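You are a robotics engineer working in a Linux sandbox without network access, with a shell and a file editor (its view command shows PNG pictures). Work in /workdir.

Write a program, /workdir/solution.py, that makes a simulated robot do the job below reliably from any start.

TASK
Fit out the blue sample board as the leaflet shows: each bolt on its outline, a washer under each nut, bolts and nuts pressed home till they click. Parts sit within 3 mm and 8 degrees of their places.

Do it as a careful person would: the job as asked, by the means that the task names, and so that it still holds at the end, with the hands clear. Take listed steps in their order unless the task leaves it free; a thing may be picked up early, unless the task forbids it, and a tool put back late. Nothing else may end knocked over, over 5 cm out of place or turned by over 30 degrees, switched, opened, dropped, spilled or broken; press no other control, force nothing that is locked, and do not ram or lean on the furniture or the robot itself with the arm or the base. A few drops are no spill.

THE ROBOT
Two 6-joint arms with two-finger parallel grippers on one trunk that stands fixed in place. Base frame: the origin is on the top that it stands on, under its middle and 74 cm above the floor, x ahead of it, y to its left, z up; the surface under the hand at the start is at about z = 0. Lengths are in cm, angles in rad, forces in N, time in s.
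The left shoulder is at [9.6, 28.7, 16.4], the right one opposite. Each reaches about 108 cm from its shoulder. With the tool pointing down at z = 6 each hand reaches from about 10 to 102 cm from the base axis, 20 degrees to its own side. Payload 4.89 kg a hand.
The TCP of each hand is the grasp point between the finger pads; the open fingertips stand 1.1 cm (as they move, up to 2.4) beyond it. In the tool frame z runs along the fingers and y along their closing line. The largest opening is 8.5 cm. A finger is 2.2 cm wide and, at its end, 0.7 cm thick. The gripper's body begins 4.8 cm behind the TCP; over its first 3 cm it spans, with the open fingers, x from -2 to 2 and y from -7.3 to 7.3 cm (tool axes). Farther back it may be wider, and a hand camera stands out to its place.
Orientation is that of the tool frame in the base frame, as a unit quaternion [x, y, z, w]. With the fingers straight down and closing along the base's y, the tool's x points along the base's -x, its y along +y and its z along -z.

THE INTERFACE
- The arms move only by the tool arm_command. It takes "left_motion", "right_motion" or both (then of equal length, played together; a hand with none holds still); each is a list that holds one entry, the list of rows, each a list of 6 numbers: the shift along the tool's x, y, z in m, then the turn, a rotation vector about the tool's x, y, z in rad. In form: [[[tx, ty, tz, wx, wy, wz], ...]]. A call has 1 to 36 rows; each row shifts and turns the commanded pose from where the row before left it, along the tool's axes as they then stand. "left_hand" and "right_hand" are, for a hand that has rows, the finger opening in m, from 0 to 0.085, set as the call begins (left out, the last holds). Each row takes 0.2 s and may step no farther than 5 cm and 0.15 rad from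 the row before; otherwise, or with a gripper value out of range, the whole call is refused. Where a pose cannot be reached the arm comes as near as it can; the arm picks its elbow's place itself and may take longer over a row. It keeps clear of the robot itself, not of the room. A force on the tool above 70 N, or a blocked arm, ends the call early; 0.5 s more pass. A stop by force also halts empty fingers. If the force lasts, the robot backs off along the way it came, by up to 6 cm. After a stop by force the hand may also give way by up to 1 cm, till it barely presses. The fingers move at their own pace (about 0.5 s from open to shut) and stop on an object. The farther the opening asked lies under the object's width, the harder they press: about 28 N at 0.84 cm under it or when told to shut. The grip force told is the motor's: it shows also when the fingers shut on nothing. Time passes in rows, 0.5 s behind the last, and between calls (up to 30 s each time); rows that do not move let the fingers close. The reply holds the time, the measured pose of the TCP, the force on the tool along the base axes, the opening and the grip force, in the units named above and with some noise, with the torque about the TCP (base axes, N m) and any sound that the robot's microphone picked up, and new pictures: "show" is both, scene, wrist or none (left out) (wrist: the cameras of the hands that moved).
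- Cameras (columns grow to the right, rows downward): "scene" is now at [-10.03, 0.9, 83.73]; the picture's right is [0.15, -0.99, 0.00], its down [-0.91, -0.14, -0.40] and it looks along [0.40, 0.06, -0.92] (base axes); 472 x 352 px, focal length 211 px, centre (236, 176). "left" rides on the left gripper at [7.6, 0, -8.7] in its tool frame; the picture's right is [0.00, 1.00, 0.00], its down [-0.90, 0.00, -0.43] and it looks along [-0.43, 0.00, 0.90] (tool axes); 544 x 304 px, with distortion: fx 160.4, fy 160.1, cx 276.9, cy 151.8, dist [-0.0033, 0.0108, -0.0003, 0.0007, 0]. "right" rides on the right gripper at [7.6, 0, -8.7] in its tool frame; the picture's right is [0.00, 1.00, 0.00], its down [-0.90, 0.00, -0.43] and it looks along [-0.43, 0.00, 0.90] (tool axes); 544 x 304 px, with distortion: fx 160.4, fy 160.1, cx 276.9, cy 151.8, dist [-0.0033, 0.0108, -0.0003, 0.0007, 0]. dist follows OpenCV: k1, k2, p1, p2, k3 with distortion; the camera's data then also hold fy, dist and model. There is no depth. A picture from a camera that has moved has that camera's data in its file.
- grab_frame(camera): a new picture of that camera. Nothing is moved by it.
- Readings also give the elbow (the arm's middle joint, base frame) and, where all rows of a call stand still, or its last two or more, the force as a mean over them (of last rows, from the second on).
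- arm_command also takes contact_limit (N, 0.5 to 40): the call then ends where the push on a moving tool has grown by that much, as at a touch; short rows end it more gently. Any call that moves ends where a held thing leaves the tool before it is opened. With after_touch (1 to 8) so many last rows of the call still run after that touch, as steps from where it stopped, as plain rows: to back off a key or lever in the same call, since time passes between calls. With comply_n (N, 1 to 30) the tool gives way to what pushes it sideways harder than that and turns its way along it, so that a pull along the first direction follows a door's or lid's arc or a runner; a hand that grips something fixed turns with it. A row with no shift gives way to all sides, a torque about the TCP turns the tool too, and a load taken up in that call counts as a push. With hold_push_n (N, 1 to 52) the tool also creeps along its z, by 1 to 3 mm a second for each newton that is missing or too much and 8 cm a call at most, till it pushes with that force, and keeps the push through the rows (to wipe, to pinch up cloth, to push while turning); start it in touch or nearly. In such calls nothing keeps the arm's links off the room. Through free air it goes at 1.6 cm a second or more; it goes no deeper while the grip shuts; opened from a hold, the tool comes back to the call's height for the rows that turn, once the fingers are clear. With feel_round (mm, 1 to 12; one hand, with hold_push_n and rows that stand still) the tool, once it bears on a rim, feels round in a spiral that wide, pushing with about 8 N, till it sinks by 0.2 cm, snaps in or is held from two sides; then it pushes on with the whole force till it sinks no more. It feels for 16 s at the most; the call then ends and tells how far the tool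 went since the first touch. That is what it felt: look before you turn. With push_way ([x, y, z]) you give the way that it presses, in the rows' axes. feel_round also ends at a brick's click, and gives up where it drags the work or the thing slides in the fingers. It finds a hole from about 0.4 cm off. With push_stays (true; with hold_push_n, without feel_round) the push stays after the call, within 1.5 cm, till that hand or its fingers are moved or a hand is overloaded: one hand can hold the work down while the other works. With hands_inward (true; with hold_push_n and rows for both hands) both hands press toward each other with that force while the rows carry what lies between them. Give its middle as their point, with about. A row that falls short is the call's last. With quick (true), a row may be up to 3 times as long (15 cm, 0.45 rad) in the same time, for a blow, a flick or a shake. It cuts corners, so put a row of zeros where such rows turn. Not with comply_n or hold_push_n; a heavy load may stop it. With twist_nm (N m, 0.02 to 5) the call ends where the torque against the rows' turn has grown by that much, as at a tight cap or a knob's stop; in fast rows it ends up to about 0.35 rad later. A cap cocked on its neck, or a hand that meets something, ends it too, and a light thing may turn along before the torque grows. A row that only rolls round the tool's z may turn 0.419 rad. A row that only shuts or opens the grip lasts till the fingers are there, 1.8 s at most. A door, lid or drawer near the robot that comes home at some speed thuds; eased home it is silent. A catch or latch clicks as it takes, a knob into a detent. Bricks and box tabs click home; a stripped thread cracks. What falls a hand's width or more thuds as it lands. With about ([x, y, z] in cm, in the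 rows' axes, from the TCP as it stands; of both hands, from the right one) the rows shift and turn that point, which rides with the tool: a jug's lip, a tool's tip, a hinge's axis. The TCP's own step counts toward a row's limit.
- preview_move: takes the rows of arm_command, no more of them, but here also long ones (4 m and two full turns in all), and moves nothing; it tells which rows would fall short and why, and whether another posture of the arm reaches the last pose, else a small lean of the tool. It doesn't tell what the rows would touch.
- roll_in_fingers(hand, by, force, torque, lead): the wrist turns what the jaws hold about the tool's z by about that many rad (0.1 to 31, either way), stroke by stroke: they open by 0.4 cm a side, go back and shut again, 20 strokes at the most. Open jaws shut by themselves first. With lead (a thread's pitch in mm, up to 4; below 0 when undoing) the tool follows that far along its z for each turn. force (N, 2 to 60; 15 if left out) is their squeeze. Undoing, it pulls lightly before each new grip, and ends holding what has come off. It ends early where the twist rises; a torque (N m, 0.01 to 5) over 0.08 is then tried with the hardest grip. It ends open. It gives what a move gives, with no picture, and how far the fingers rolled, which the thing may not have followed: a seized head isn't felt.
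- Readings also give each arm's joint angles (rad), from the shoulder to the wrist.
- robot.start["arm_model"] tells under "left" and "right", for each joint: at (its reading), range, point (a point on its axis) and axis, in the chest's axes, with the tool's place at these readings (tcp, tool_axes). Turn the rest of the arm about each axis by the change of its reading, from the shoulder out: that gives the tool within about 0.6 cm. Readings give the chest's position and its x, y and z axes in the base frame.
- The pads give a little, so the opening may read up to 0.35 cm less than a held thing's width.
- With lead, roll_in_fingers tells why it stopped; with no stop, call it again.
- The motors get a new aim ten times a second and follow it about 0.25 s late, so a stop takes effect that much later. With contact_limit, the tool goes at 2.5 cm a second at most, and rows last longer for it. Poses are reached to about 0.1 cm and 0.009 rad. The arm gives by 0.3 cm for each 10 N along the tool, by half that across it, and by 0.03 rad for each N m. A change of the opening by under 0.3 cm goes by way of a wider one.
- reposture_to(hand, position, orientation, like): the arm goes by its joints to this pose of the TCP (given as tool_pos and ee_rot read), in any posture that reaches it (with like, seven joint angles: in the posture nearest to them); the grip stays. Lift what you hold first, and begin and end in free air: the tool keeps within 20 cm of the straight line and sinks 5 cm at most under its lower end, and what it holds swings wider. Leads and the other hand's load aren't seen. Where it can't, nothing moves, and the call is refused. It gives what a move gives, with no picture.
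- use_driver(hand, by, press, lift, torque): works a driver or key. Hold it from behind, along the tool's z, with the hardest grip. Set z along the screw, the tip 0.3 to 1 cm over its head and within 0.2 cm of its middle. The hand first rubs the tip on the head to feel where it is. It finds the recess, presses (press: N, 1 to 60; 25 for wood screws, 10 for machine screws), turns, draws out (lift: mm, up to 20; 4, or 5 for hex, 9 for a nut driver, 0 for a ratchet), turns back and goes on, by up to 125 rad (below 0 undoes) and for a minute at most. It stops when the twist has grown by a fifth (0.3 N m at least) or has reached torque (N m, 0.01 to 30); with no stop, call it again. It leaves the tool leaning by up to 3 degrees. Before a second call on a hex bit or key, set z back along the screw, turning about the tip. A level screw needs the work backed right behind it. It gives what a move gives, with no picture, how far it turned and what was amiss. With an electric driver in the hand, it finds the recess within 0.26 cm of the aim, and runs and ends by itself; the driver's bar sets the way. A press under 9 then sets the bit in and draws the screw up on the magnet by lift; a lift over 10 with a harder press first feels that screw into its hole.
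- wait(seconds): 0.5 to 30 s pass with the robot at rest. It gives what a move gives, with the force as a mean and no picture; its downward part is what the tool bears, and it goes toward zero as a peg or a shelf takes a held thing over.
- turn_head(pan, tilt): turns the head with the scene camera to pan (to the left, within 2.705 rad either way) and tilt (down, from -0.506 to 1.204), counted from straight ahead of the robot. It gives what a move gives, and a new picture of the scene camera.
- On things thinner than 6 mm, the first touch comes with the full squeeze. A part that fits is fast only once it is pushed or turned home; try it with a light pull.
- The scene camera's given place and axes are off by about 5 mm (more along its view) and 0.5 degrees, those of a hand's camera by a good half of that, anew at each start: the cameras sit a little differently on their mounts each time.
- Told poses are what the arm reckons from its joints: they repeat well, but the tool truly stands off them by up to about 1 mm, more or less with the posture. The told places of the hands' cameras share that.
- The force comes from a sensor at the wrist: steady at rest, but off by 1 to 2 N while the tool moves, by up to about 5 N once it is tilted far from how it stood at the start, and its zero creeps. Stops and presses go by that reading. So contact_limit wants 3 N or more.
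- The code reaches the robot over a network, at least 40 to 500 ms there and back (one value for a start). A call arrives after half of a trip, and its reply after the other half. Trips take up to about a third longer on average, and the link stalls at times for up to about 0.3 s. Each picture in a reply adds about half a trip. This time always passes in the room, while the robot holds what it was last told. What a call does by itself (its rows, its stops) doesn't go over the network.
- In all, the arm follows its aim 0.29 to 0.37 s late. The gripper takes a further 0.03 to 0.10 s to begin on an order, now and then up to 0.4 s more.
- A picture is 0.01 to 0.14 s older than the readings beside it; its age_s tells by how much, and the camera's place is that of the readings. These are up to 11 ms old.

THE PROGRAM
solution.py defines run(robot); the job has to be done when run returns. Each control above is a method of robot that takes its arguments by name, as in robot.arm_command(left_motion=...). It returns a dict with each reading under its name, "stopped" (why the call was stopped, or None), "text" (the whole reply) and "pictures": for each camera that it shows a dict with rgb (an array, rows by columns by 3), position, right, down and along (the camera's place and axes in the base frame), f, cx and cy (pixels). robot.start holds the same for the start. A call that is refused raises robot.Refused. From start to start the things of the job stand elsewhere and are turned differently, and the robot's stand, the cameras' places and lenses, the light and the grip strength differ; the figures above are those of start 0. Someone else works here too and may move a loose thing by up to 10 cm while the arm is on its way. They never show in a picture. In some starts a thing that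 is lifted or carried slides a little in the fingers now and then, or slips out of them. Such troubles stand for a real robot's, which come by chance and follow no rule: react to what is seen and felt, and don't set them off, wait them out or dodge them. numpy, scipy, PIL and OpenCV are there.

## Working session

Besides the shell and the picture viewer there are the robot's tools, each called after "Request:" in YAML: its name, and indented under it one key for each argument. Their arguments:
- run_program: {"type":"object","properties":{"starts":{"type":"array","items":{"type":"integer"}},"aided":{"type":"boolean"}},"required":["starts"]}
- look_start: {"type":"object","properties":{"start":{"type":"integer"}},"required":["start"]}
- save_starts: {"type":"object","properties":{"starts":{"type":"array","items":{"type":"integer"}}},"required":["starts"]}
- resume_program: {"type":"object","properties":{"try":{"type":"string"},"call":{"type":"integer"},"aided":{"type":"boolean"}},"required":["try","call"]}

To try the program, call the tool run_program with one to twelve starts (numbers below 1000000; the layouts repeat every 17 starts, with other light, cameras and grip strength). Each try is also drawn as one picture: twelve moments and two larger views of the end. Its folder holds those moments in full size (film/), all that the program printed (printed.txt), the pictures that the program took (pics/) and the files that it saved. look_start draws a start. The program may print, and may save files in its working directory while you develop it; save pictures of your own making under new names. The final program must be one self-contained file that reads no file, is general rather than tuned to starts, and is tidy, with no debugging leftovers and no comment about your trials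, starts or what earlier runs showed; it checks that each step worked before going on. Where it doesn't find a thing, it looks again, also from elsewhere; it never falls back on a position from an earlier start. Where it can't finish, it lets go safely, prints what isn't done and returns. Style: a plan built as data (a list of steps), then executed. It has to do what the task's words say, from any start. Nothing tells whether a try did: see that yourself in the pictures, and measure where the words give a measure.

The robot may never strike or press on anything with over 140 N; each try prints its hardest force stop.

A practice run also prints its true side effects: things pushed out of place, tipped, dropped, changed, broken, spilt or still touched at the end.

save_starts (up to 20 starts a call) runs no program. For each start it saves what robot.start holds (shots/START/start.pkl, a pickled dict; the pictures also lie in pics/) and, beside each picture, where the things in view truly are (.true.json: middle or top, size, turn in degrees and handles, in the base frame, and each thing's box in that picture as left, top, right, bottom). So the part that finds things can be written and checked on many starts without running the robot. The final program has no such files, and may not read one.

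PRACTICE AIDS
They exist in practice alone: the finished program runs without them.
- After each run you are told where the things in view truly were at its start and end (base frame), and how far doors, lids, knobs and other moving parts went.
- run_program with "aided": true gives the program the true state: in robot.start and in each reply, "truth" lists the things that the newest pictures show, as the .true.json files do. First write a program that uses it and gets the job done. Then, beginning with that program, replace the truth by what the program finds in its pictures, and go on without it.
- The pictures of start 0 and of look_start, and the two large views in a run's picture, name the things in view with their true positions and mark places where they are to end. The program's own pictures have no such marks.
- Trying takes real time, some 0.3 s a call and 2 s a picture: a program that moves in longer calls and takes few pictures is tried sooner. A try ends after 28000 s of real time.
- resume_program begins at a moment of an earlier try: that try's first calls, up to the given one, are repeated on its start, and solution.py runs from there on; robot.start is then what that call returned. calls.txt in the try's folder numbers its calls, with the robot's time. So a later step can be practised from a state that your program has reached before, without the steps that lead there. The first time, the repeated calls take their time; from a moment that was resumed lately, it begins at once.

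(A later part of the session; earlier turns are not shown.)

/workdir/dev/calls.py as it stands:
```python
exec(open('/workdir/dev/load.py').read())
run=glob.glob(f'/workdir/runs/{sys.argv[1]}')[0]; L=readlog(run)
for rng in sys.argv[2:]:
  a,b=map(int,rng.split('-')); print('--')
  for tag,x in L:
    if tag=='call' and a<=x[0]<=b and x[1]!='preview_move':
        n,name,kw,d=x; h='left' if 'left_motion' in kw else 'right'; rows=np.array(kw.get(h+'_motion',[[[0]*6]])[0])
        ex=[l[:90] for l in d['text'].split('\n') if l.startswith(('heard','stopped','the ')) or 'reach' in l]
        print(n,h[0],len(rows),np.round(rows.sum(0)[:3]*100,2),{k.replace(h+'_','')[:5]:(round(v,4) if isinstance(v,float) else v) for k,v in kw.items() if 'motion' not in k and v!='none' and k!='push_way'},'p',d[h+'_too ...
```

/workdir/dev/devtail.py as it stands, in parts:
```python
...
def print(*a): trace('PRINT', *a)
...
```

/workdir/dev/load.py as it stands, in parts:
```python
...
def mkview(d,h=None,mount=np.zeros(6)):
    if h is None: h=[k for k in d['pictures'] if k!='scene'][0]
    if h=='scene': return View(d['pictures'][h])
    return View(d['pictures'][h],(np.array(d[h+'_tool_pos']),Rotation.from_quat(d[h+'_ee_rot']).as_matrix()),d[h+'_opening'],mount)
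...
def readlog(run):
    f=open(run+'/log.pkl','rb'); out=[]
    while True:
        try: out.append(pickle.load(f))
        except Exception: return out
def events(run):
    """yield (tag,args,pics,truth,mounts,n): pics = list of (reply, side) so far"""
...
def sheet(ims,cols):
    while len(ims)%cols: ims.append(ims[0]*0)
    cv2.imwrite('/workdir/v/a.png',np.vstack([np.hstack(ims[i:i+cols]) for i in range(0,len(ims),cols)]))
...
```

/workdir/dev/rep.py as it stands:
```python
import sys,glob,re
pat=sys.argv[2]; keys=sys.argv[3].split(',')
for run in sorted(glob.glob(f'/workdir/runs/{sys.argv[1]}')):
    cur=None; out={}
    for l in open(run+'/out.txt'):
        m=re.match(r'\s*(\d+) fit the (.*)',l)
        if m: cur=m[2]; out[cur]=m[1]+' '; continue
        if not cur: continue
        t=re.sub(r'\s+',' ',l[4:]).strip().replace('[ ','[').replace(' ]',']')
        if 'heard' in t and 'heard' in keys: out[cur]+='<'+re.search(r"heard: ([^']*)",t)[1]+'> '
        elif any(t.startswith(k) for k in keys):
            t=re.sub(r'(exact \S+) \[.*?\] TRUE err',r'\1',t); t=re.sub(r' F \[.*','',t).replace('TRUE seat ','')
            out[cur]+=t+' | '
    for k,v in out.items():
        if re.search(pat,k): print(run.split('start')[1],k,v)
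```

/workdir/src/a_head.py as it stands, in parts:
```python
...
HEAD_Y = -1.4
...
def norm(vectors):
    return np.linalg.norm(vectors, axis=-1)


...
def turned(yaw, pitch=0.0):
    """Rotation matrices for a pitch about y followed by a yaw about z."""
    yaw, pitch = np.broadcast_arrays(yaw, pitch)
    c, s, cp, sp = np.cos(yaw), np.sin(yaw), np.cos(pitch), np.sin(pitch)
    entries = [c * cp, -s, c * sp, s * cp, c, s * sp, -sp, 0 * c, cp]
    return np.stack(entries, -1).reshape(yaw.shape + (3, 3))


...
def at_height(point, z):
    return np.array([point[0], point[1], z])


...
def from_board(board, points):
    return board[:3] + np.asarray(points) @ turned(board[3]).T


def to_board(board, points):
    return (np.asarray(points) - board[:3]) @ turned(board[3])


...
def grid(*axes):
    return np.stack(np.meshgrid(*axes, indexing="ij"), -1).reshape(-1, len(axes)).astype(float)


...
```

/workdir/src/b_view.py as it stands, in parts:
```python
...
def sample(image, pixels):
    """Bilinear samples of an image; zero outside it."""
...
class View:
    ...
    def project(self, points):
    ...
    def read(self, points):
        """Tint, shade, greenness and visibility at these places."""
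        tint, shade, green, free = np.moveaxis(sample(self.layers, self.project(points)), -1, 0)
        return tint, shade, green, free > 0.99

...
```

Request:
run_program:
  starts: [0,10,12,14]
  aided: true

```text
start 0: the program ran to its end; ended at 1145 s after 722 calls; force stops 0; side effects: none; picture: runs/012_start0/film.png
truly, at the start (base frame, cm): blue sample board middle [28.5, 8.0, 2.7], turned -90.0 degrees; size ten washer middle [35.0, -28.6, 2.7], turned -90.0 degrees; size twelve washer middle [35.0, -19.0, 2.7], turned -90.0 degrees; size sixteen washer middle [35.0, -33.4, 2.8], turned -90.0 degrees; size twenty washer middle [35.0, -14.2, 2.8], turned -90.0 degrees; size twenty-four washer middle [35.0, -23.8, 2.8], turned -90.0 degrees; size sixteen nut middle [42.8, 0.2, 0.7], turned 87.0 degrees; size twenty nut middle [13.0, -2.7, 0.8], turned 167.0 degrees; size twenty-four nut middle [46.9, -35.0, 1.0], turned -149.0 degrees; size twenty-four bolt middle [43.2, 23.7, 1.7], turned 1.0 degrees; leaflet middle [56.7, 8.7, 13.3], turned -90.0 degrees; washer board middle [35.0, -23.8, 1.6], turned -90.0 degrees; pivot washer middle [38.5, 62.4, 2.8], turned -90.0 degrees; bolt rest middle [30.3, 39.3, 2.2], turned -91.0 degrees; pivot washer middle [38.5, 67.8, 2.8], turned -90.0 degrees; washer board middle [38.5, 70.5, 1.6], turned -90.0 degrees
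truly, at the end (base frame, cm): blue sample board middle [28.4, 8.0, 2.7], turned -90.0 degrees; size twelve washer middle [23.5, 14.4, 2.2], turned 180.0 degrees; size sixteen washer middle [23.5, 8.2, 2.3], turned 0.0 degrees; size twenty washer middle [23.5, 2.0, 2.3], turned 9.0 degrees; size twenty-four washer middle [23.5, -4.2, 2.3], turned 0.0 degrees; size ten nut middle [23.4, 20.6, 2.7], turned -90.0 degrees; size ten bolt middle [30.3, 20.7, 3.3], turned -90.0 degrees; size twelve nut middle [23.4, 14.4, 2.9], turned 91.0 degrees; size twelve bolt middle [30.6, 14.5, 3.4], turned -90.0 degrees; size sixteen nut middle [23.4, 8.2, 3.1], turned 90.0 degrees; size sixteen bolt middle [31.0, 8.3, 3.7], turned -90.0 degrees; size twenty nut middle [23.5, 2.0, 3.2], turned -150.0 degrees; size twenty bolt middle [31.7, 2.1, 4.0], turned -90.0 degrees; size twenty-four nut middle [23.5, -4.2, 3.5], turned -150.0 degrees; size twenty-four bolt middle [32.3, -4.1, 4.4], turned -90.0 degrees; leaflet middle [56.7, 8.7, 13.3], turned -90.0 degrees

start 10: the program ran to its end; ended at 1220 s after 780 calls; force stops 0; side effects: none; picture: runs/012_start10/film.png
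truly, at the start (base frame, cm): blue sample board middle [24.9, 3.1, 2.7], turned -3.0 degrees; size ten washer middle [37.5, -27.4, 2.7], turned -97.0 degrees; size twelve washer middle [38.6, -17.8, 2.7], turned -97.0 degrees; size sixteen washer middle [36.9, -32.1, 2.8], turned -97.0 degrees; size twenty washer middle [39.2, -13.1, 2.8], turned -97.0 degrees; size twenty-four washer middle [38.1, -22.6, 2.8], turned -97.0 degrees; size ten bolt middle [35.6, 41.2, 2.3], turned -86.0 degrees; size twelve bolt middle [45.6, 31.2, 0.8], turned 137.0 degrees; size sixteen bolt middle [23.9, 28.8, 1.0], turned 87.0 degrees; size twenty nut middle [29.7, -22.9, 0.8], turned 133.0 degrees; size twenty-four nut middle [45.9, -42.4, 1.0], turned 140.0 degrees; size twenty-four bolt middle [36.0, 36.0, 3.4], turned -86.0 degrees; leaflet middle [58.4, -8.1, 13.3], turned -92.0 degrees; washer board middle [38.1, -22.6, 1.6], turned -97.0 degrees; bolt rest middle [36.0, 35.9, 2.2], turned -86.0 degrees; washer board middle [43.5, 65.5, 1.6], turned -90.0 degrees
truly, at the end (base frame, cm): blue sample board middle [24.6, 3.2, 2.7], turned -4.0 degrees; size twelve washer middle [17.8, -1.3, 2.2], turned 78.0 degrees; size sixteen washer middle [24.0, -1.8, 2.3], turned 78.0 degrees; size twenty washer middle [30.2, -2.2, 2.3], turned -107.0 degrees; size twenty-four washer middle [36.4, -2.6, 2.3], turned -102.0 degrees; size ten nut middle [11.6, -1.0, 2.7], turned 56.0 degrees; size ten bolt middle [12.0, 5.9, 3.3], turned -4.0 degrees; size twelve nut middle [17.8, -1.4, 2.9], turned -123.0 degrees; size twelve bolt middle [18.2, 5.8, 3.4], turned -4.0 degrees; size sixteen nut middle [24.0, -1.8, 3.1], turned -64.0 degrees; size sixteen bolt middle [24.4, 5.8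, 3.7], turned -4.0 degrees; size twenty nut middle [30.2, -2.2, 3.2], turned -124.0 degrees; size twenty bolt middle [30.7, 6.1, 4.0], turned -4.0 degrees; size twenty-four nut middle [36.3, -2.5, 3.5], turned -124.0 degrees; size twenty-four bolt middle [35.9, 36.2, 3.4], turned -86.0 degrees; washer board middle [38.1, -22.6, 1.6], turned -97.0 degrees

start 12: the program ran to its end; ended at 4822 s after 2811 calls; force stops 0; side effects: none; picture: runs/012_start12/film.png
truly, at the start (base frame, cm): blue sample board middle [20.1, 7.7, 2.7], turned -90.0 degrees; size ten washer middle [39.0, -23.3, 2.7], turned -89.0 degrees; size twelve washer middle [38.8, -13.7, 2.7], turned -89.0 degrees; size sixteen washer middle [39.1, -28.1, 2.8], turned -89.0 degrees; size twenty washer middle [38.7, -8.9, 2.8], turned -89.0 degrees; size twenty-four washer middle [38.9, -18.5, 2.8], turned -89.0 degrees; size ten bolt middle [33.6, 48.6, 2.3], turned -81.0 degrees; size twelve bolt middle [42.1, 44.6, 0.8], turned -73.0 degrees; size sixteen nut middle [55.1, -29.0, 0.7], turned 26.0 degrees; size twenty nut middle [42.6, -43.4, 0.8], turned -146.0 degrees; size twenty bolt middle [35.9, 33.8, 3.1], turned -81.0 degrees; size twenty-four nut middle [22.6, -18.4, 1.0], turned -142.0 degrees; size twenty-four bolt middle [21.9, 40.7, 1.7], turned -16.0 degrees; leaflet middle [54.7, -1.4, 13.3], turned -94.0 degrees; washer board middle [38.9, -18.5, 1.6], turned -89.0 degrees; bolt rest middle [34.4, 43.4, 2.2], turned -81.0 degrees
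truly, at the end (base frame, cm): blue sample board middle [20.2, 7.7, 2.7], turned -90.0 degrees; size ten washer middle [15.1, 20.4, 2.2], turned 22.0 degrees; size twelve washer middle [15.2, 14.2, 2.2], turned -178.0 degrees; size sixteen washer middle [15.2, 8.0, 2.3], turned -28.0 degrees; size twenty washer middle [15.2, 1.8, 2.3], turned 2.0 degrees; size twenty-four washer middle [15.3, -4.4, 2.3], turned 0.0 degrees; size ten nut middle [15.1, 20.4, 2.7], turned -90.0 degrees; size ten bolt middle [22.0, 20.4, 3.3], turned -90.0 degrees; size twelve nut middle [15.1, 14.2, 2.9], turned 150.0 degrees; size twelve bolt middle [23.7, 14.2, 3.8], turned -82.0 degrees; size sixteen nut middle [15.2, 8.0, 3.1], turned -30.0 degrees; size sixteen bolt middle [22.8, 8.0, 3.7], turned -90.0 degrees; size twenty nut middle [15.2, 1.8, 3.2], turned -90.0 degrees; size twenty bolt middle [23.4, 1.8, 4.0], turned -90.0 degrees; size twenty-four nut middle [15.2, -4.4, 3.5], turned -150.0 degrees; size twenty-four bolt middle [24.1, -4.4, 4.4], turned -90.0 degrees

start 14: the program ran to its end; ended at 1113 s after 693 calls; force stops 0; side effects: none; picture: runs/012_start14/film.png
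truly, at the start (base frame, cm): blue sample board middle [28.3, -1.3, 2.7], turned -92.0 degrees; size twenty-four washer middle [35.2, -35.0, 2.8], turned -88.0 degrees; size ten bolt middle [31.6, 34.8, 2.3], turned -89.0 degrees; size twelve nut middle [42.3, -14.5, 0.5], turned -158.0 degrees; size twelve bolt middle [16.4, 25.1, 0.8], turned 127.0 degrees; size sixteen bolt middle [41.9, 33.9, 1.0], turned -49.0 degrees; size twenty nut middle [21.5, -25.0, 0.8], turned 170.0 degrees; size twenty bolt middle [11.9, 0.9, 1.3], turned 28.0 degrees; size twenty-four bolt middle [22.0, 45.4, 1.7], turned 26.0 degrees; leaflet middle [56.4, -2.0, 13.3], turned -90.0 degrees; washer board middle [35.2, -35.0, 1.6], turned -88.0 degrees; bolt rest middle [31.8, 29.6, 2.2], turned -89.0 degrees
truly, at the end (base frame, cm): blue sample board middle [28.3, -1.3, 2.7], turned -92.0 degrees; size ten washer middle [23.9, 11.6, 2.2], turned -30.0 degrees; size twelve washer middle [23.6, 5.4, 2.2], turned 0.0 degrees; size sixteen washer middle [23.4, -0.8, 2.3], turned 29.0 degrees; size twenty washer middle [23.1, -7.0, 2.3], turned 179.0 degrees; size twenty-four washer middle [22.9, -13.2, 2.3], turned 180.0 degrees; size ten nut middle [23.8, 11.6, 2.7], turned 87.0 degrees; size ten bolt middle [30.8, 11.3, 3.3], turned -92.0 degrees; size twelve nut middle [23.6, 5.4, 2.9], turned -153.0 degrees; size twelve bolt middle [30.8, 5.1, 3.4], turned -92.0 degrees; size sixteen nut middle [23.3, -0.8, 3.1], turned -93.0 degrees; size sixteen bolt middle [30.9, -1.1, 3.7], turned -92.0 degrees; size twenty nut middle [23.1, -7.0, 3.2], turned 147.0 degrees; size twenty bolt middle [31.3, -7.4, 4.0], turned -93.0 degrees; size twenty-four nut middle [22.8, -13.2, 3.5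], turned -93.0 degrees; size twenty-four bolt middle [31.6, -13.6, 4.4], turned -92.0 degrees
```

```bash
cd /workdir; cat > dev/sum.py <<'E'
import sys,glob,re,collections
import numpy as np
for run in sorted(glob.glob(f'/workdir/runs/{sys.argv[1]}'),key=lambda r:(r[14:17],int(r.split('start')[1]))):
    t=open(run+'/out.txt').read(); n=int(run.split('start')[1])
    P=collections.OrderedDict()
    for c,m in re.findall(r'(\d+) PRINT (.*)',t): P.setdefault(m.replace('fit the ',''),[]).append(c)
    E=[(p,np.array(v.split(),float),float(y),int(tl)) for p,v,y,tl in re.findall(r'END (M\d+ \w+) TRUE seat \[(.*?)\] yaw (\S+) tilt (\d+)',t)]
    worst=max(E,key=lambda e:np.linalg.norm(e[1])) if E else None
    print(run[14:],f'(L{n%17})',len(E),'parts; worst',worst and (worst[0],worst[1].tolist()),re.findall(r'clicks (.*)',t)[-1:], 'lost',re.findall(r'(\d+) +LOST (M\d+ \w)',t),'repress',t.count('repressed'), 'TRACEBACK' if 'Traceback' in t else '')
    for k,v in P.items():
        if 'fitted out' not in k: print('     ',k,','.join(v[:8]))
E
python3 dev/sum.py '012*'; grep -v "> preview" runs/012_start10/out.txt | sed -n '12,40p' | cut -c1-170
```

```text
012_start0 (L0) 15 parts; worst ('M20 washer', [0.09, 0.1, 0.08]) ['10 of 10'] lost [('544', 'M20 n')] repress 2 
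      M20 nut: the right arm was stopped 543
012_start10 (L10) 14 parts; worst ('M24 nut', [-0.04, 0.13, 0.08]) ['9 of 9'] lost [] repress 1 
      M24 bolt: the fingers don't get down beside it 77,100,123,340,394
      M24 bolt: the fingers closed to 3.11 cm 149,366,420
      Not done: M24 bolt 780
012_start12 (L12) 15 parts; worst ('M12 bolt', [-0.01, 1.28, 0.41]) ['9 of 10'] lost [] repress 121 
      M20 bolt: the fingers don't get down beside it 147,170,195,219
      see that all bolts have clicked: 3 of 4 have clicked 477,548,618,690
      see that all bolts have clicked: 4 of 5 have clicked 829,916,1002,1086
      see that all bolts and nuts have clicked: 9 of 10 have clicked 1632,1798,1973,2138,2308,2473,2641,2803
      Not done: see that all bolts have clicked 2811
      Not done: see that all bolts and nuts have clicked 2811
012_start14 (L14) 15 parts; worst ('M10 washer', [-0.05, 0.15, 0.03]) ['10 of 10'] lost [] repress 2 
  59 fit the M24 bolt
  59       candidate 0.77 rival 0.52 doubt 0.0 [36.15 36.01  3.46  0.06  0.01] TRUE err [0.15 0.   0.06] yaw -0 tilt 3
  62       grasp left 1.61 [ 0.26 25.94  4.74 -0.2   0.01 -0.  ] 3.5 [-1.65  0.    1.26] 0
  68       candidate 0.77 rival 0.55 doubt 0.0 [36.15 36.07  3.42  0.06 -0.  ] TRUE err [0.16 0.06 0.02] yaw -0 tilt 3
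  70       grasp left 2.87 [ 0.26 26.66  4.68 -0.2  -0.    0.  ] 2.9 [-0.95  0.    1.26] 0
  73       exact 0.82 [36.15 36.06  3.36  0.06 -0.01] TRUE err [ 0.15  0.05 -0.04] yaw -1 tilt 3
  77 PRINT fit the M24 bolt: the fingers don't get down beside it
  82       candidate 0.77 rival 0.52 doubt 0.0 [36.15 36.01  3.46  0.06  0.01] TRUE err [0.15 0.   0.06] yaw -0 tilt 3
  85       grasp left 1.58 [ 0.26 25.94  4.74 -0.2   0.01 -0.  ] 3.5 [-1.65  0.    1.26] 0
  91       candidate 0.78 rival 0.55 doubt 0.0 [36.13 36.03  3.46  0.06  0.  ] TRUE err [0.13 0.02 0.06] yaw -1 tilt 3
  93       grasp left 3.1 [ 0.25 28.26  4.71 -0.19  0.    0.  ] 2.9 [0.55 0.   1.26] 0
  96       exact 0.80 [36.14 36.04  3.45  0.06  0.  ] TRUE err [0.14 0.03 0.05] yaw -1 tilt 3
 100 PRINT fit the M24 bolt: the fingers don't get down beside it
 105       candidate 0.77 rival 0.52 doubt 0.0 [36.15 36.01  3.46  0.06  0.01] TRUE err [0.15 0.   0.06] yaw -0 tilt 3
 108       grasp left 1.58 [ 0.26 25.94  4.74 -0.2   0.01 -0.  ] 3.5 [-1.65  0.    1.26] 0
 114       candidate 0.78 rival 0.54 doubt 0.0 [36.15 36.06  3.36  0.07 -0.01] TRUE err [ 0.15  0.05 -0.04] yaw 0 tilt 3
 116       grasp left 3.27 [ 0.27 25.9   4.61 -0.2  -0.01 -0.  ] 2.9 [-1.65  0.    1.26] 0
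 119       exact 0.82 [36.15 36.06  3.37  0.06 -0.02] TRUE err [ 0.15  0.05 -0.03] yaw -0 tilt 3
 123 PRINT fit the M24 bolt: the fingers don't get down beside it
 128       candidate 0.77 rival 0.52 doubt 0.0 [36.15 36.01  3.46  0.06  0.01] TRUE err [0.15 0.   0.06] yaw -0 tilt 4
 131       grasp left 2.2 [ 0.26 25.94  4.74  2.94 -0.01 -0.  ] 3.5 [ 1.65 -0.    1.26] 0
 138       candidate 0.75 rival 0.60 doubt 0.0 [36.11 36.02  3.4   0.06  0.04] TRUE err [0.12 0.02 0.  ] yaw -1 tilt 4
 140       grasp left 2.08 [ 0.27 25.93  4.73  2.93 -0.04 -0.  ] 3.5 [ 1.65 -0.    1.26] 0
 143       exact 0.77 [36.11 36.03  3.38  0.06  0.03] TRUE err [ 0.12  0.02 -0.02] yaw -1 tilt 4
 149       grip 3.11 miss [0.09 0.   0.09] F [ 0.1  0.5 -0.1]
 149 PRINT fit the M24 bolt: the fingers closed to 3.11 cm
 154 fit the M20 bolt
 154       candidate 0.77 rival 0.62 doubt 0.0 [24.34 45.18  1.48  3.76  0.01] TRUE err [0.1  0.2  0.18] yaw 2 tilt 30
 160       grasp right -0.04 [ 1.21 88.5   2.76 -0.59 -0.01 -0.  ] 3.1 [ 0.58 -0.    1.28] 0
```

```bash
cd /workdir && python3 dev/calls.py 012_start10 75-77 98-100 121-123 146-149 | cut -c1-200; grep -v "> preview" runs/012_start12/out.txt | awk '$1>=128 && $1<=220' | grep -v candid | cut -c1-150; cat > dev/pic.py <<'E'
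exec(open('/workdir/dev/load.py').read())
ims=[]
for a in sys.argv[1:]:
    r,ns=a.split(':'); L=readlog(glob.glob('/workdir/runs/'+r)[0])
    C=[(x[0],x[3]) for t,x in L if t=='call' and x[3].get('pictures')]
    for n in map(int,ns.split(',')):
        k,d=[c for c in C if c[0]<=n][-1]; im=np.zeros((304,544,3),np.uint8); p=list(d['pictures'].values())[0]['rgb'][:304,:,::-1]; im[:,:p.shape[1]]=p
        cv2.putText(im,f'{r} {k}',(3,12),0,.45,(0,255,255),1); ims.append(im)
sheet(ims,2)
E
python3 dev/pic.py 012_start10:65,68,73,148 012_start12:136,143
```

```text
--
75 l 2 [-0.   -0.08  0.68] {} p [35.21, 35.98, 7.92] F [-0.1, 0.3, 0.2] T [-0.05, 0.0, 0.0] o 2.87 0.1 
76 l 17 [0.04 0.02 3.3 ] {'conta': 5} p [35.19, 35.99, 6.86] F [0.5, 0.0, 1.0] T [-0.05, 0.02, 0.02] o 2.87 0.1 ['stopped in row 9 (left hand): touch; the c']
77 l 1 [-0.    0.   -0.05] {} p [35.18, 35.99, 6.86] F [0.4, 0.1, 0.8] T [-0.06, 0.06, 0.01] o 2.87 0.1 
--
98 l 2 [-0.05  0.01  0.63] {} p [36.68, 36.09, 7.98] F [-0.3, -0.1, 0.3] T [0.0, -0.03, 0.01] o 2.87 0.0 
99 l 17 [-0.01 -0.02  3.27] {'conta': 5} p [36.74, 36.08, 6.8] F [0.0, 0.4, 0.5] T [-0.01, -0.01, 0.01] o 2.87 0.9 ['stopped in row 9 (left hand): touch; the c']
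100 l 1 [-0.    0.   -0.05] {} p [36.74, 36.08, 6.81] F [-0.2, 0.7, 0.2] T [-0.06, -0.01, 0.01] o 2.87 0.7 
--
121 l 2 [-0.    0.    0.61] {} p [34.47, 35.95, 7.93] F [0.3, 0.2, 0.4] T [-0.02, 0.05, 0.01] o 2.87 0.0 
122 l 17 [ 0.07 -0.    3.33] {'conta': 5} p [34.46, 35.92, 6.85] F [0.0, 0.0, 0.7] T [-0.03, -0.02, 0.02] o 2.9 0.4 ['stopped in row 7 (left hand): touch; the c']
123 l 1 [-0.    0.   -0.05] {} p [34.46, 35.92, 6.86] F [-0.2, -0.2, 0.3] T [-0.01, -0.02, 0.02] o 2.9 0.1 
--
146 l 17 [0.11 0.   3.29] {'conta': 5} p [34.59, 35.94, 4.78] F [0.0, -0.3, -0.2] T [0.03, -0.01, 0.02] o 3.46 0.1 
147 l 3 [0. 0. 0.] {'hand': 0.0} p [34.59, 35.94, 4.79] F [0.2, -0.8, 0.0] T [0.24, -0.02, -0.04] o 3.11 38.8 
148 l 1 [0. 0. 0.] {'show': 'wrist'} p [34.59, 35.94, 4.79] F [0.2, 0.7, 0.2] T [-0.41, 0.0, -0.09] o 3.11 38.9 
149 l 2 [0. 0. 0.] {} p [34.59, 35.94, 4.79] F [0.1, 0.5, -0.1] T [-0.17, -0.01, 0.2] o 3.11 39.1 
 132       grasp left 1.54 [ 0.18 27.5   4.37 -0.03  0.01  0.  ] 3.1 [-0.58  0.    1.28] 0
 140       grasp left 1.71 [ 0.18 27.46  4.26 -0.02 -0.02 -0.  ] 2.5 [-0.58  0.    1.28] 0
 143       exact 0.83 [35.96 33.79  3.01  0.15 -0.03] TRUE err [ 0.05 -0.02 -0.09] yaw -0 tilt 4
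 147 PRINT fit the M20 bolt: the fingers don't get down beside it
 155       grasp left 1.75 [ 0.18 28.71  4.36 -0.02  0.01  0.  ] 3.1 [0.62 0.   1.28] 0
 163       grasp left 1.77 [ 0.18 26.76  4.33 -0.03 -0.   -0.  ] 2.5 [-1.28  0.    1.28] 0
 166       exact 0.83 [35.98 33.81  3.01  0.15 -0.02] TRUE err [ 0.08 -0.   -0.09] yaw -1 tilt 4
 170 PRINT fit the M20 bolt: the fingers don't get down beside it
 178       grasp left 1.75 [ 0.18 28.71  4.36 -0.02  0.01  0.  ] 3.1 [0.62 0.   1.28] 0
 186       grasp left 1.93 [ 0.18 28.69  4.34 -0.03  0.01 -0.  ] 2.5 [0.62 0.   1.28] 0
 189       exact 0.79 [35.95 33.8   3.03  0.15 -0.02] TRUE err [ 0.05 -0.01 -0.07] yaw -1 tilt 4
 195 PRINT fit the M20 bolt: the fingers don't get down beside it
 203       grasp left 2.04 [ 0.18 27.2   4.54 -0.03 -0.19  0.  ] 3.1 [-0.56  0.    1.59] 0
 211       grasp left 2.61 [ 0.18 27.71  4.5  -0.02  0.18 -0.  ] 2.5 [-0.56  0.    1.37] 0
 214       exact 0.82 [35.93 33.79  3.07  6.43 -0.02] TRUE err [ 0.02 -0.01 -0.03] yaw -0 tilt 4
 219 PRINT fit the M20 bolt: the fingers don't get down beside it
```

View /workdir/v/a.png

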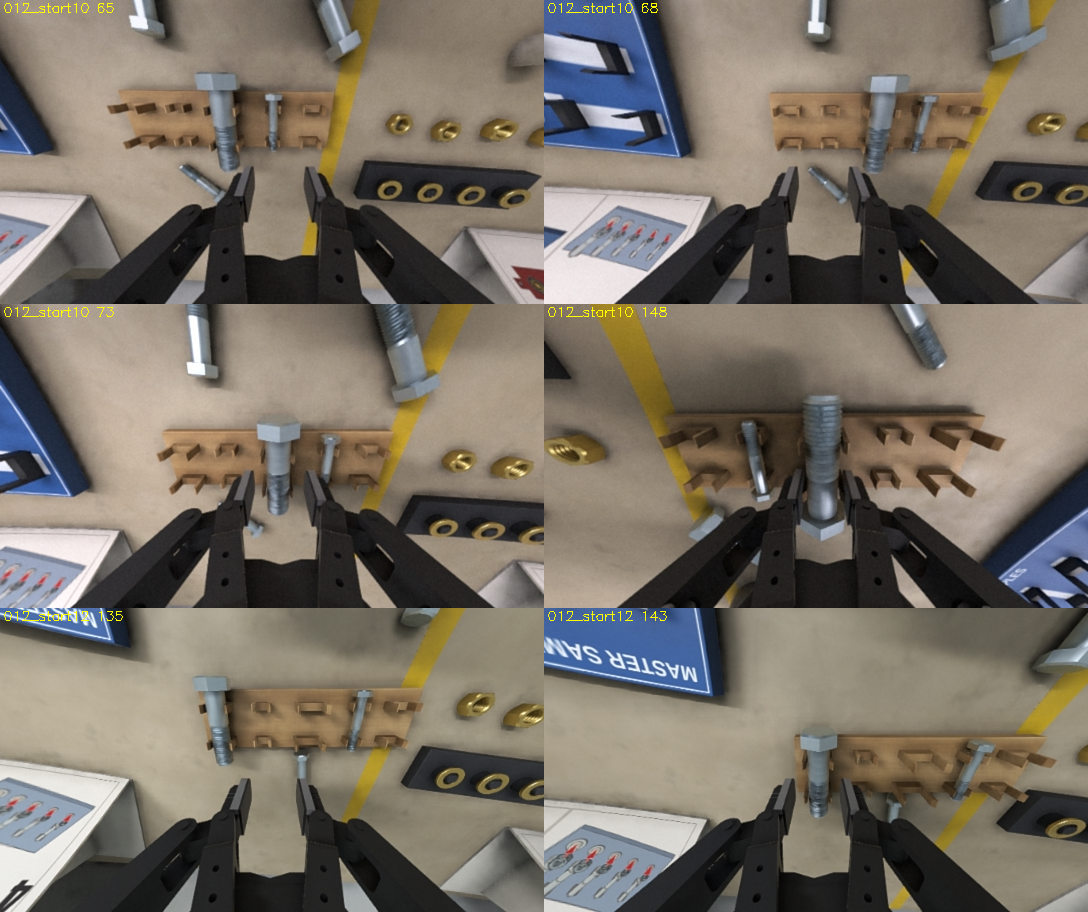

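```bash
cd /workdir && cat > dev/t15.py <<'E'
exec(open('/workdir/dev/load.py').read())
ims=[]
def rect(v,c,yaw,z,hx,hy,k=30):
    xs=np.arange(-hx,hx,1/k); ys=np.arange(-hy,hy,1/k)
    P=grid(xs,ys,[0])@turned(yaw).T+at_height(c,z)
    im=sample(v.rgb,v.project(P)).reshape(len(xs),len(ys),3).astype(np.uint8)[...,::-1].copy()
    for x in range(-int(hx),int(hx)+1):
        y=int((x+hx)*k); im[y:y+1,::4]=(0,255,255) if x else (0,0,255); cv2.putText(im,str(x),(2,y+4),0,.35,(255,255,255))
    return im
for tag,x,pics,T,n in events('/workdir/runs/012_start10'):
    if tag=='pick' and n==73:
        r=T['bolt rest']
        for q in pics[-3:]:
            v=mkview(*q); print((v.origin-r['centre'])@turned(np.radians(r['yaw']+90)))
            ims.append(rect(v,r['centre'],np.radians(r['yaw']+90),2.2,5.5,14))
sheet(ims,1)
E
python3 dev/t15.py; grep -v "> preview" runs/012_start12/out.txt | awk '$1>=255 && $1<=345' | cut -c1-170 | grep -v "board \[" | sed -n '/M12 bolt/,$p' | head -50
```

```text
[-4.713  5.941 18.132]
[-4.959 -5.971 18.163]
[-8.302  0.158 15.157]
 286 fit the M12 bolt
 286       candidate 0.83 rival 0.69 doubt 0.0 [42.04 44.59  0.8   0.25  0.06] TRUE err [-0.06  0.   -0.  ] yaw -3 tilt 30
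 292       grasp left -0.62 [ 0.45 33.61  2.56 -0.2   0.06  0.  ] 2.3 [-0.08  0.    1.76] 0
 298       candidate 0.87 rival 0.67 doubt 0.0 [42.07 44.55  0.83  0.26  0.05] TRUE err [-0.04 -0.04  0.03] yaw -2 tilt 30
 300       grasp left -0.66 [ 0.45 33.62  2.55 -0.19  0.05 -0.  ] 2.3 [-0.08  0.    1.72] 0
 303       exact 0.79 [42.05 44.57  0.82  0.25  0.05] TRUE err [-0.05 -0.02  0.02] yaw -2 tilt 30
 309       grip 1.16 miss [ 0.02 -0.06  0.01] F [-0.5 -0.4  0.5]
 319       over TRUE seat [-0.01  0.17  2.11] yaw 0.0 tilt 30 F [-0.5  0.2 -1.1]
 320       in [ 0.08 -0.04  1.1 ] F [-0.2  0.3  1.6]
 320       press [22.4  14.16  6.25] [-0.2  0.3  1.6] 0
 321       press [22.37 14.16  6.25] [2.  1.  3.5] 0
 322       press [22.38 14.16  6.22] [0.  2.  9.4] 0
 323       press [22.4  14.17  6.06] [0.6 1.8 9.6] 0
 324       press [22.45 14.16  5.92] [ 0.5 -1.1  8.7] 0
 325       press [22.44 14.17  5.79] [0.8 1.5 9. ] 0
 326       press [22.46 14.17  5.7 ] [ 2.7 -0.5 10.1] 0
 327       press [22.46 14.16  5.53] [-0.4  2.1 12. ] 0
 328       press [22.47 14.17  5.52] [-1.4  0.2 15.8] 0
 329       press [22.48 14.17  5.51] [ 0.9 -0.1 18.6] 0
 330       press [22.48 14.17  5.5 ] [-0.4  0.9 23.9] 0
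 331       press [22.5  14.17  5.49] [-0.6  1.2 26.9] 0
 332       eased [ 1.5 -1.1 15.4] 0
 336       done 0 TRUE seat [-0.01  0.28  0.51] yaw 6.0 tilt 33
 345       touch M12 bolt [ 0.03 -0.03  0.75] F [0.4 0.  0.9]
 345       press [22.35 14.18  7.15] [0.4 0.  0.9] 0
```

View /workdir/v/a.png

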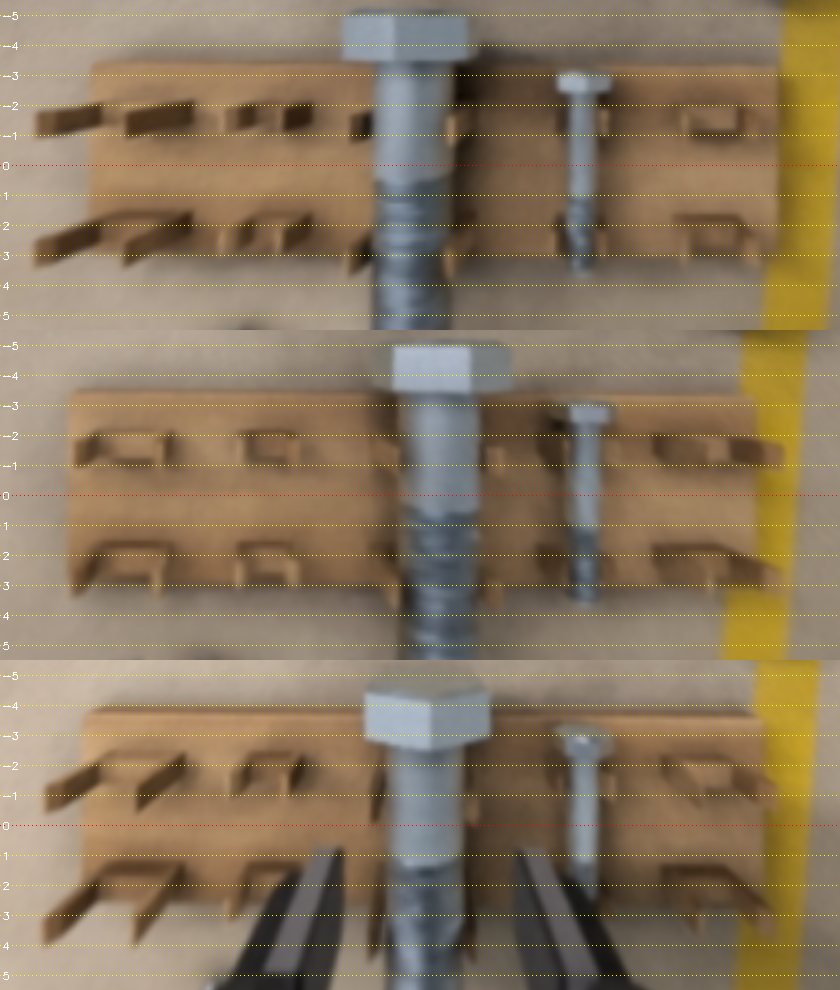

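```bash
cd /workdir && cat > dev/t16.py <<'E'
exec(open('/workdir/dev/t15.py').read().split('for tag')[0])
for tag,x,pics,T,n in events('/workdir/runs/012_start12'):
    if tag=='over' and x[0]==('bolt',4): b=x[2]; P=pics; break
V=[mkview(*q) for q in P]
for i,v in enumerate(V):
    o=to_board(b,v.origin)
    if abs(o[0])<16 and abs(o[1])<12: print(i,o)
best=sorted(range(len(V)),key=lambda i:abs(to_board(b,V[i].origin)[1]-1)+.1*abs(to_board(b,V[i].origin)[0]))[:3]; print(best)
ims=[rect(V[i],from_board(b,(0,HEAD_Y+4,0)),b[3]+np.pi/2,2.07,6,16,32) for i in best]
sheet(ims,1)
E
python3 dev/t16.py; cp v/a.png v/b.png; python3 dev/pic.py 012_start12:317,336; python3 dev/calls.py 012_start12 319-324 | cut -c1-170; python3 dev/rep.py '012*' bolt over,in,done | cut -c1-200
```

```text
0 [-13.7     2.728  18.096]
1 [ 4.52  -2.744 17.787]
2 [ 1.039  6.695 17.697]
9 [-2.71   5.405 18.077]
10 [-3.748 -2.819 18.127]
11 [12.733  3.923 17.922]
12 [-8.641 -0.774 18.594]
20 [12.234 -4.394 17.734]
21 [12.259 -4.657 15.839]
[12, 0, 18]
--
319 l 2 [-0.04 -0.02 -0.03] {} p [22.35, 14.23, 7.25] F [-0.5, 0.2, -1.1] T [-0.04, -0.06, 0.02] o 1.16 41.5 
320 l 12 [ 0.04 -0.04  2.3 ] {'conta': 4} p [22.4, 14.16, 6.25] F [-0.7, 0.5, 0.5] T [-0.03, -0.09, 0.03] o 1.16 42.0 ['stopped in row 8 (left hand): touch; the c']
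321 l 3 [0.   0.   0.15] {} p [22.37, 14.16, 6.25] F [1.5, 1.2, 2.4] T [-0.06, -0.07, 0.02] o 1.16 41.6 
322 l 3 [-0.02  0.01  0.15] {} p [22.38, 14.16, 6.22] F [-0.5, 2.2, 8.3] T [-0.01, 0.21, -0.03] o 1.16 42.4 
323 l 3 [-0.    0.02  0.15] {} p [22.4, 14.17, 6.06] F [0.1, 2.0, 8.5] T [0.02, 0.19, -0.02] o 1.16 41.4 
324 l 3 [-0.01  0.02  0.15] {} p [22.45, 14.16, 5.92] F [0.0, -0.9, 7.6] T [-0.04, 0.17, 0.07] o 1.12 41.7 
0 M24 bolt 60 over [-0.11 -0.05 3.23] yaw 0.0 tilt 1 | in [0.06 0.03 0.75] | done 1 [-0.01 -0.05 0.03] yaw 0.0 tilt 1 | 
0 M20 bolt 103 over [0.09 -0.03 2.88] yaw -1.0 tilt 30 | in [0. 0. 0.69] | done 1 [-0.01 -0.03 -0.02] yaw 0.0 tilt 30 | 
0 M16 bolt 152 over [0.09 -0.1 2.42] yaw -1.0 tilt 31 | in [0.01 -0.01 0.15] | done 0 [-0.01 0. 0.02] yaw 0.0 tilt 34 | 
0 M12 bolt 206 over [-0.01 0.08 2.01] yaw 1.0 tilt 30 | in [-0.05 0.03 0.1] | done 0 [-0.01 0.08 0.01] yaw 0.0 tilt 34 | 
0 M10 bolt 259 over [0.09 -0.12 2.03] yaw 1.0 tilt 12 | in [0. 0. -0.1] | done 1 [-0.01 -0.02 0.03] yaw 0.0 tilt 11 | 
10 M24 bolt 320 
10 M20 bolt 154 over [0.04 -0.21 2.78] yaw -1.0 tilt 30 | in [-0.05 0.13 0.06] | done 1 [0.03 -0.01 -0.02] yaw 0.0 tilt 30 | 
10 M16 bolt 192 over [0.06 -0.11 2.52] yaw 0.0 tilt 30 | in [-0.04 0.07 0.02] | done 1 [0.05 -0.01 0.02] yaw 0.0 tilt 30 | 
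10 M12 bolt 230 over [0.07 -0.06 2.11] yaw -1.0 tilt 32 | in [-0.05 0.09 -0.04] | done 1 [-0.04 0.04 0.01] yaw -1.0 tilt 32 | 
10 M10 bolt 268 over [0.08 -0.08 2.13] yaw 0.0 tilt 9 | in [-0.01 -0.03 -0.13] | done 0 [-0.02 -0.08 0.03] yaw 0.0 tilt 11 | 
12 M24 bolt 59 over [0.09 -0.05 3.43] yaw 1.0 tilt 14 | in [0.06 0.04 1.01] | done 0 [-0.01 0.05 0.03] yaw 0.0 tilt 11 | 
12 M20 bolt 695 over [-0.01 -0.03 2.98] yaw 1.0 tilt 5 | in [-0.01 0.02 0.1] | done 0 [-0.01 0.07 -0.02] yaw 0.0 tilt 11 | 
12 M16 bolt 224 over [-0.11 0.2 2.42] yaw 0.0 tilt 44 | in [-0.05 0.05 0.75] | done 1 [-0.01 -0. 0.02] yaw 0.0 tilt 45 | 
12 M12 bolt 286 over [-0.01 0.17 2.11] yaw 0.0 tilt 30 | in [0.08 -0.04 1.1] | done 0 [-0.01 0.28 0.51] yaw 6.0 tilt 33 | 
12 M10 bolt 366 over [-0.01 -0.02 2.03] yaw 1.0 tilt 11 | in [-0.05 -0.03 -0.12] | done 0 [-0.01 -0.12 0.03] yaw 0.0 tilt 11 | 
14 M24 bolt 59 over [0.17 -0.12 3.23] yaw -1.0 tilt 1 | in [0.03 -0.02 0.29] | done 0 [0.06 -0.02 0.03] yaw -1.0 tilt 1 | 
14 M20 bolt 136 over [-0.02 0.08 2.88] yaw -1.0 tilt 30 | in [-0.05 0.02 0.05] | done 1 [0.08 -0.01 -0.02] yaw -1.0 tilt 30 | 
14 M16 bolt 174 over [0.1 0.09 2.42] yaw 0.0 tilt 30 | in [0.05 -0.03 0.18] | done 0 [-0. 0.09 0.02] yaw 0.0 tilt 34 | 
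14 M12 bolt 225 over [0.1 0.15 2.01] yaw 0.0 tilt 30 | in [0.05 0.01 0.05] | done 1 [0.01 0.05 0.01] yaw 0.0 tilt 30 | 
14 M10 bolt 264 over [0.11 0.14 2.13] yaw 0.0 tilt 9 | in [-0. -0.03 -0.12] | done 1 [0.01 0.14 0.03] yaw 0.0 tilt 9 | 
```

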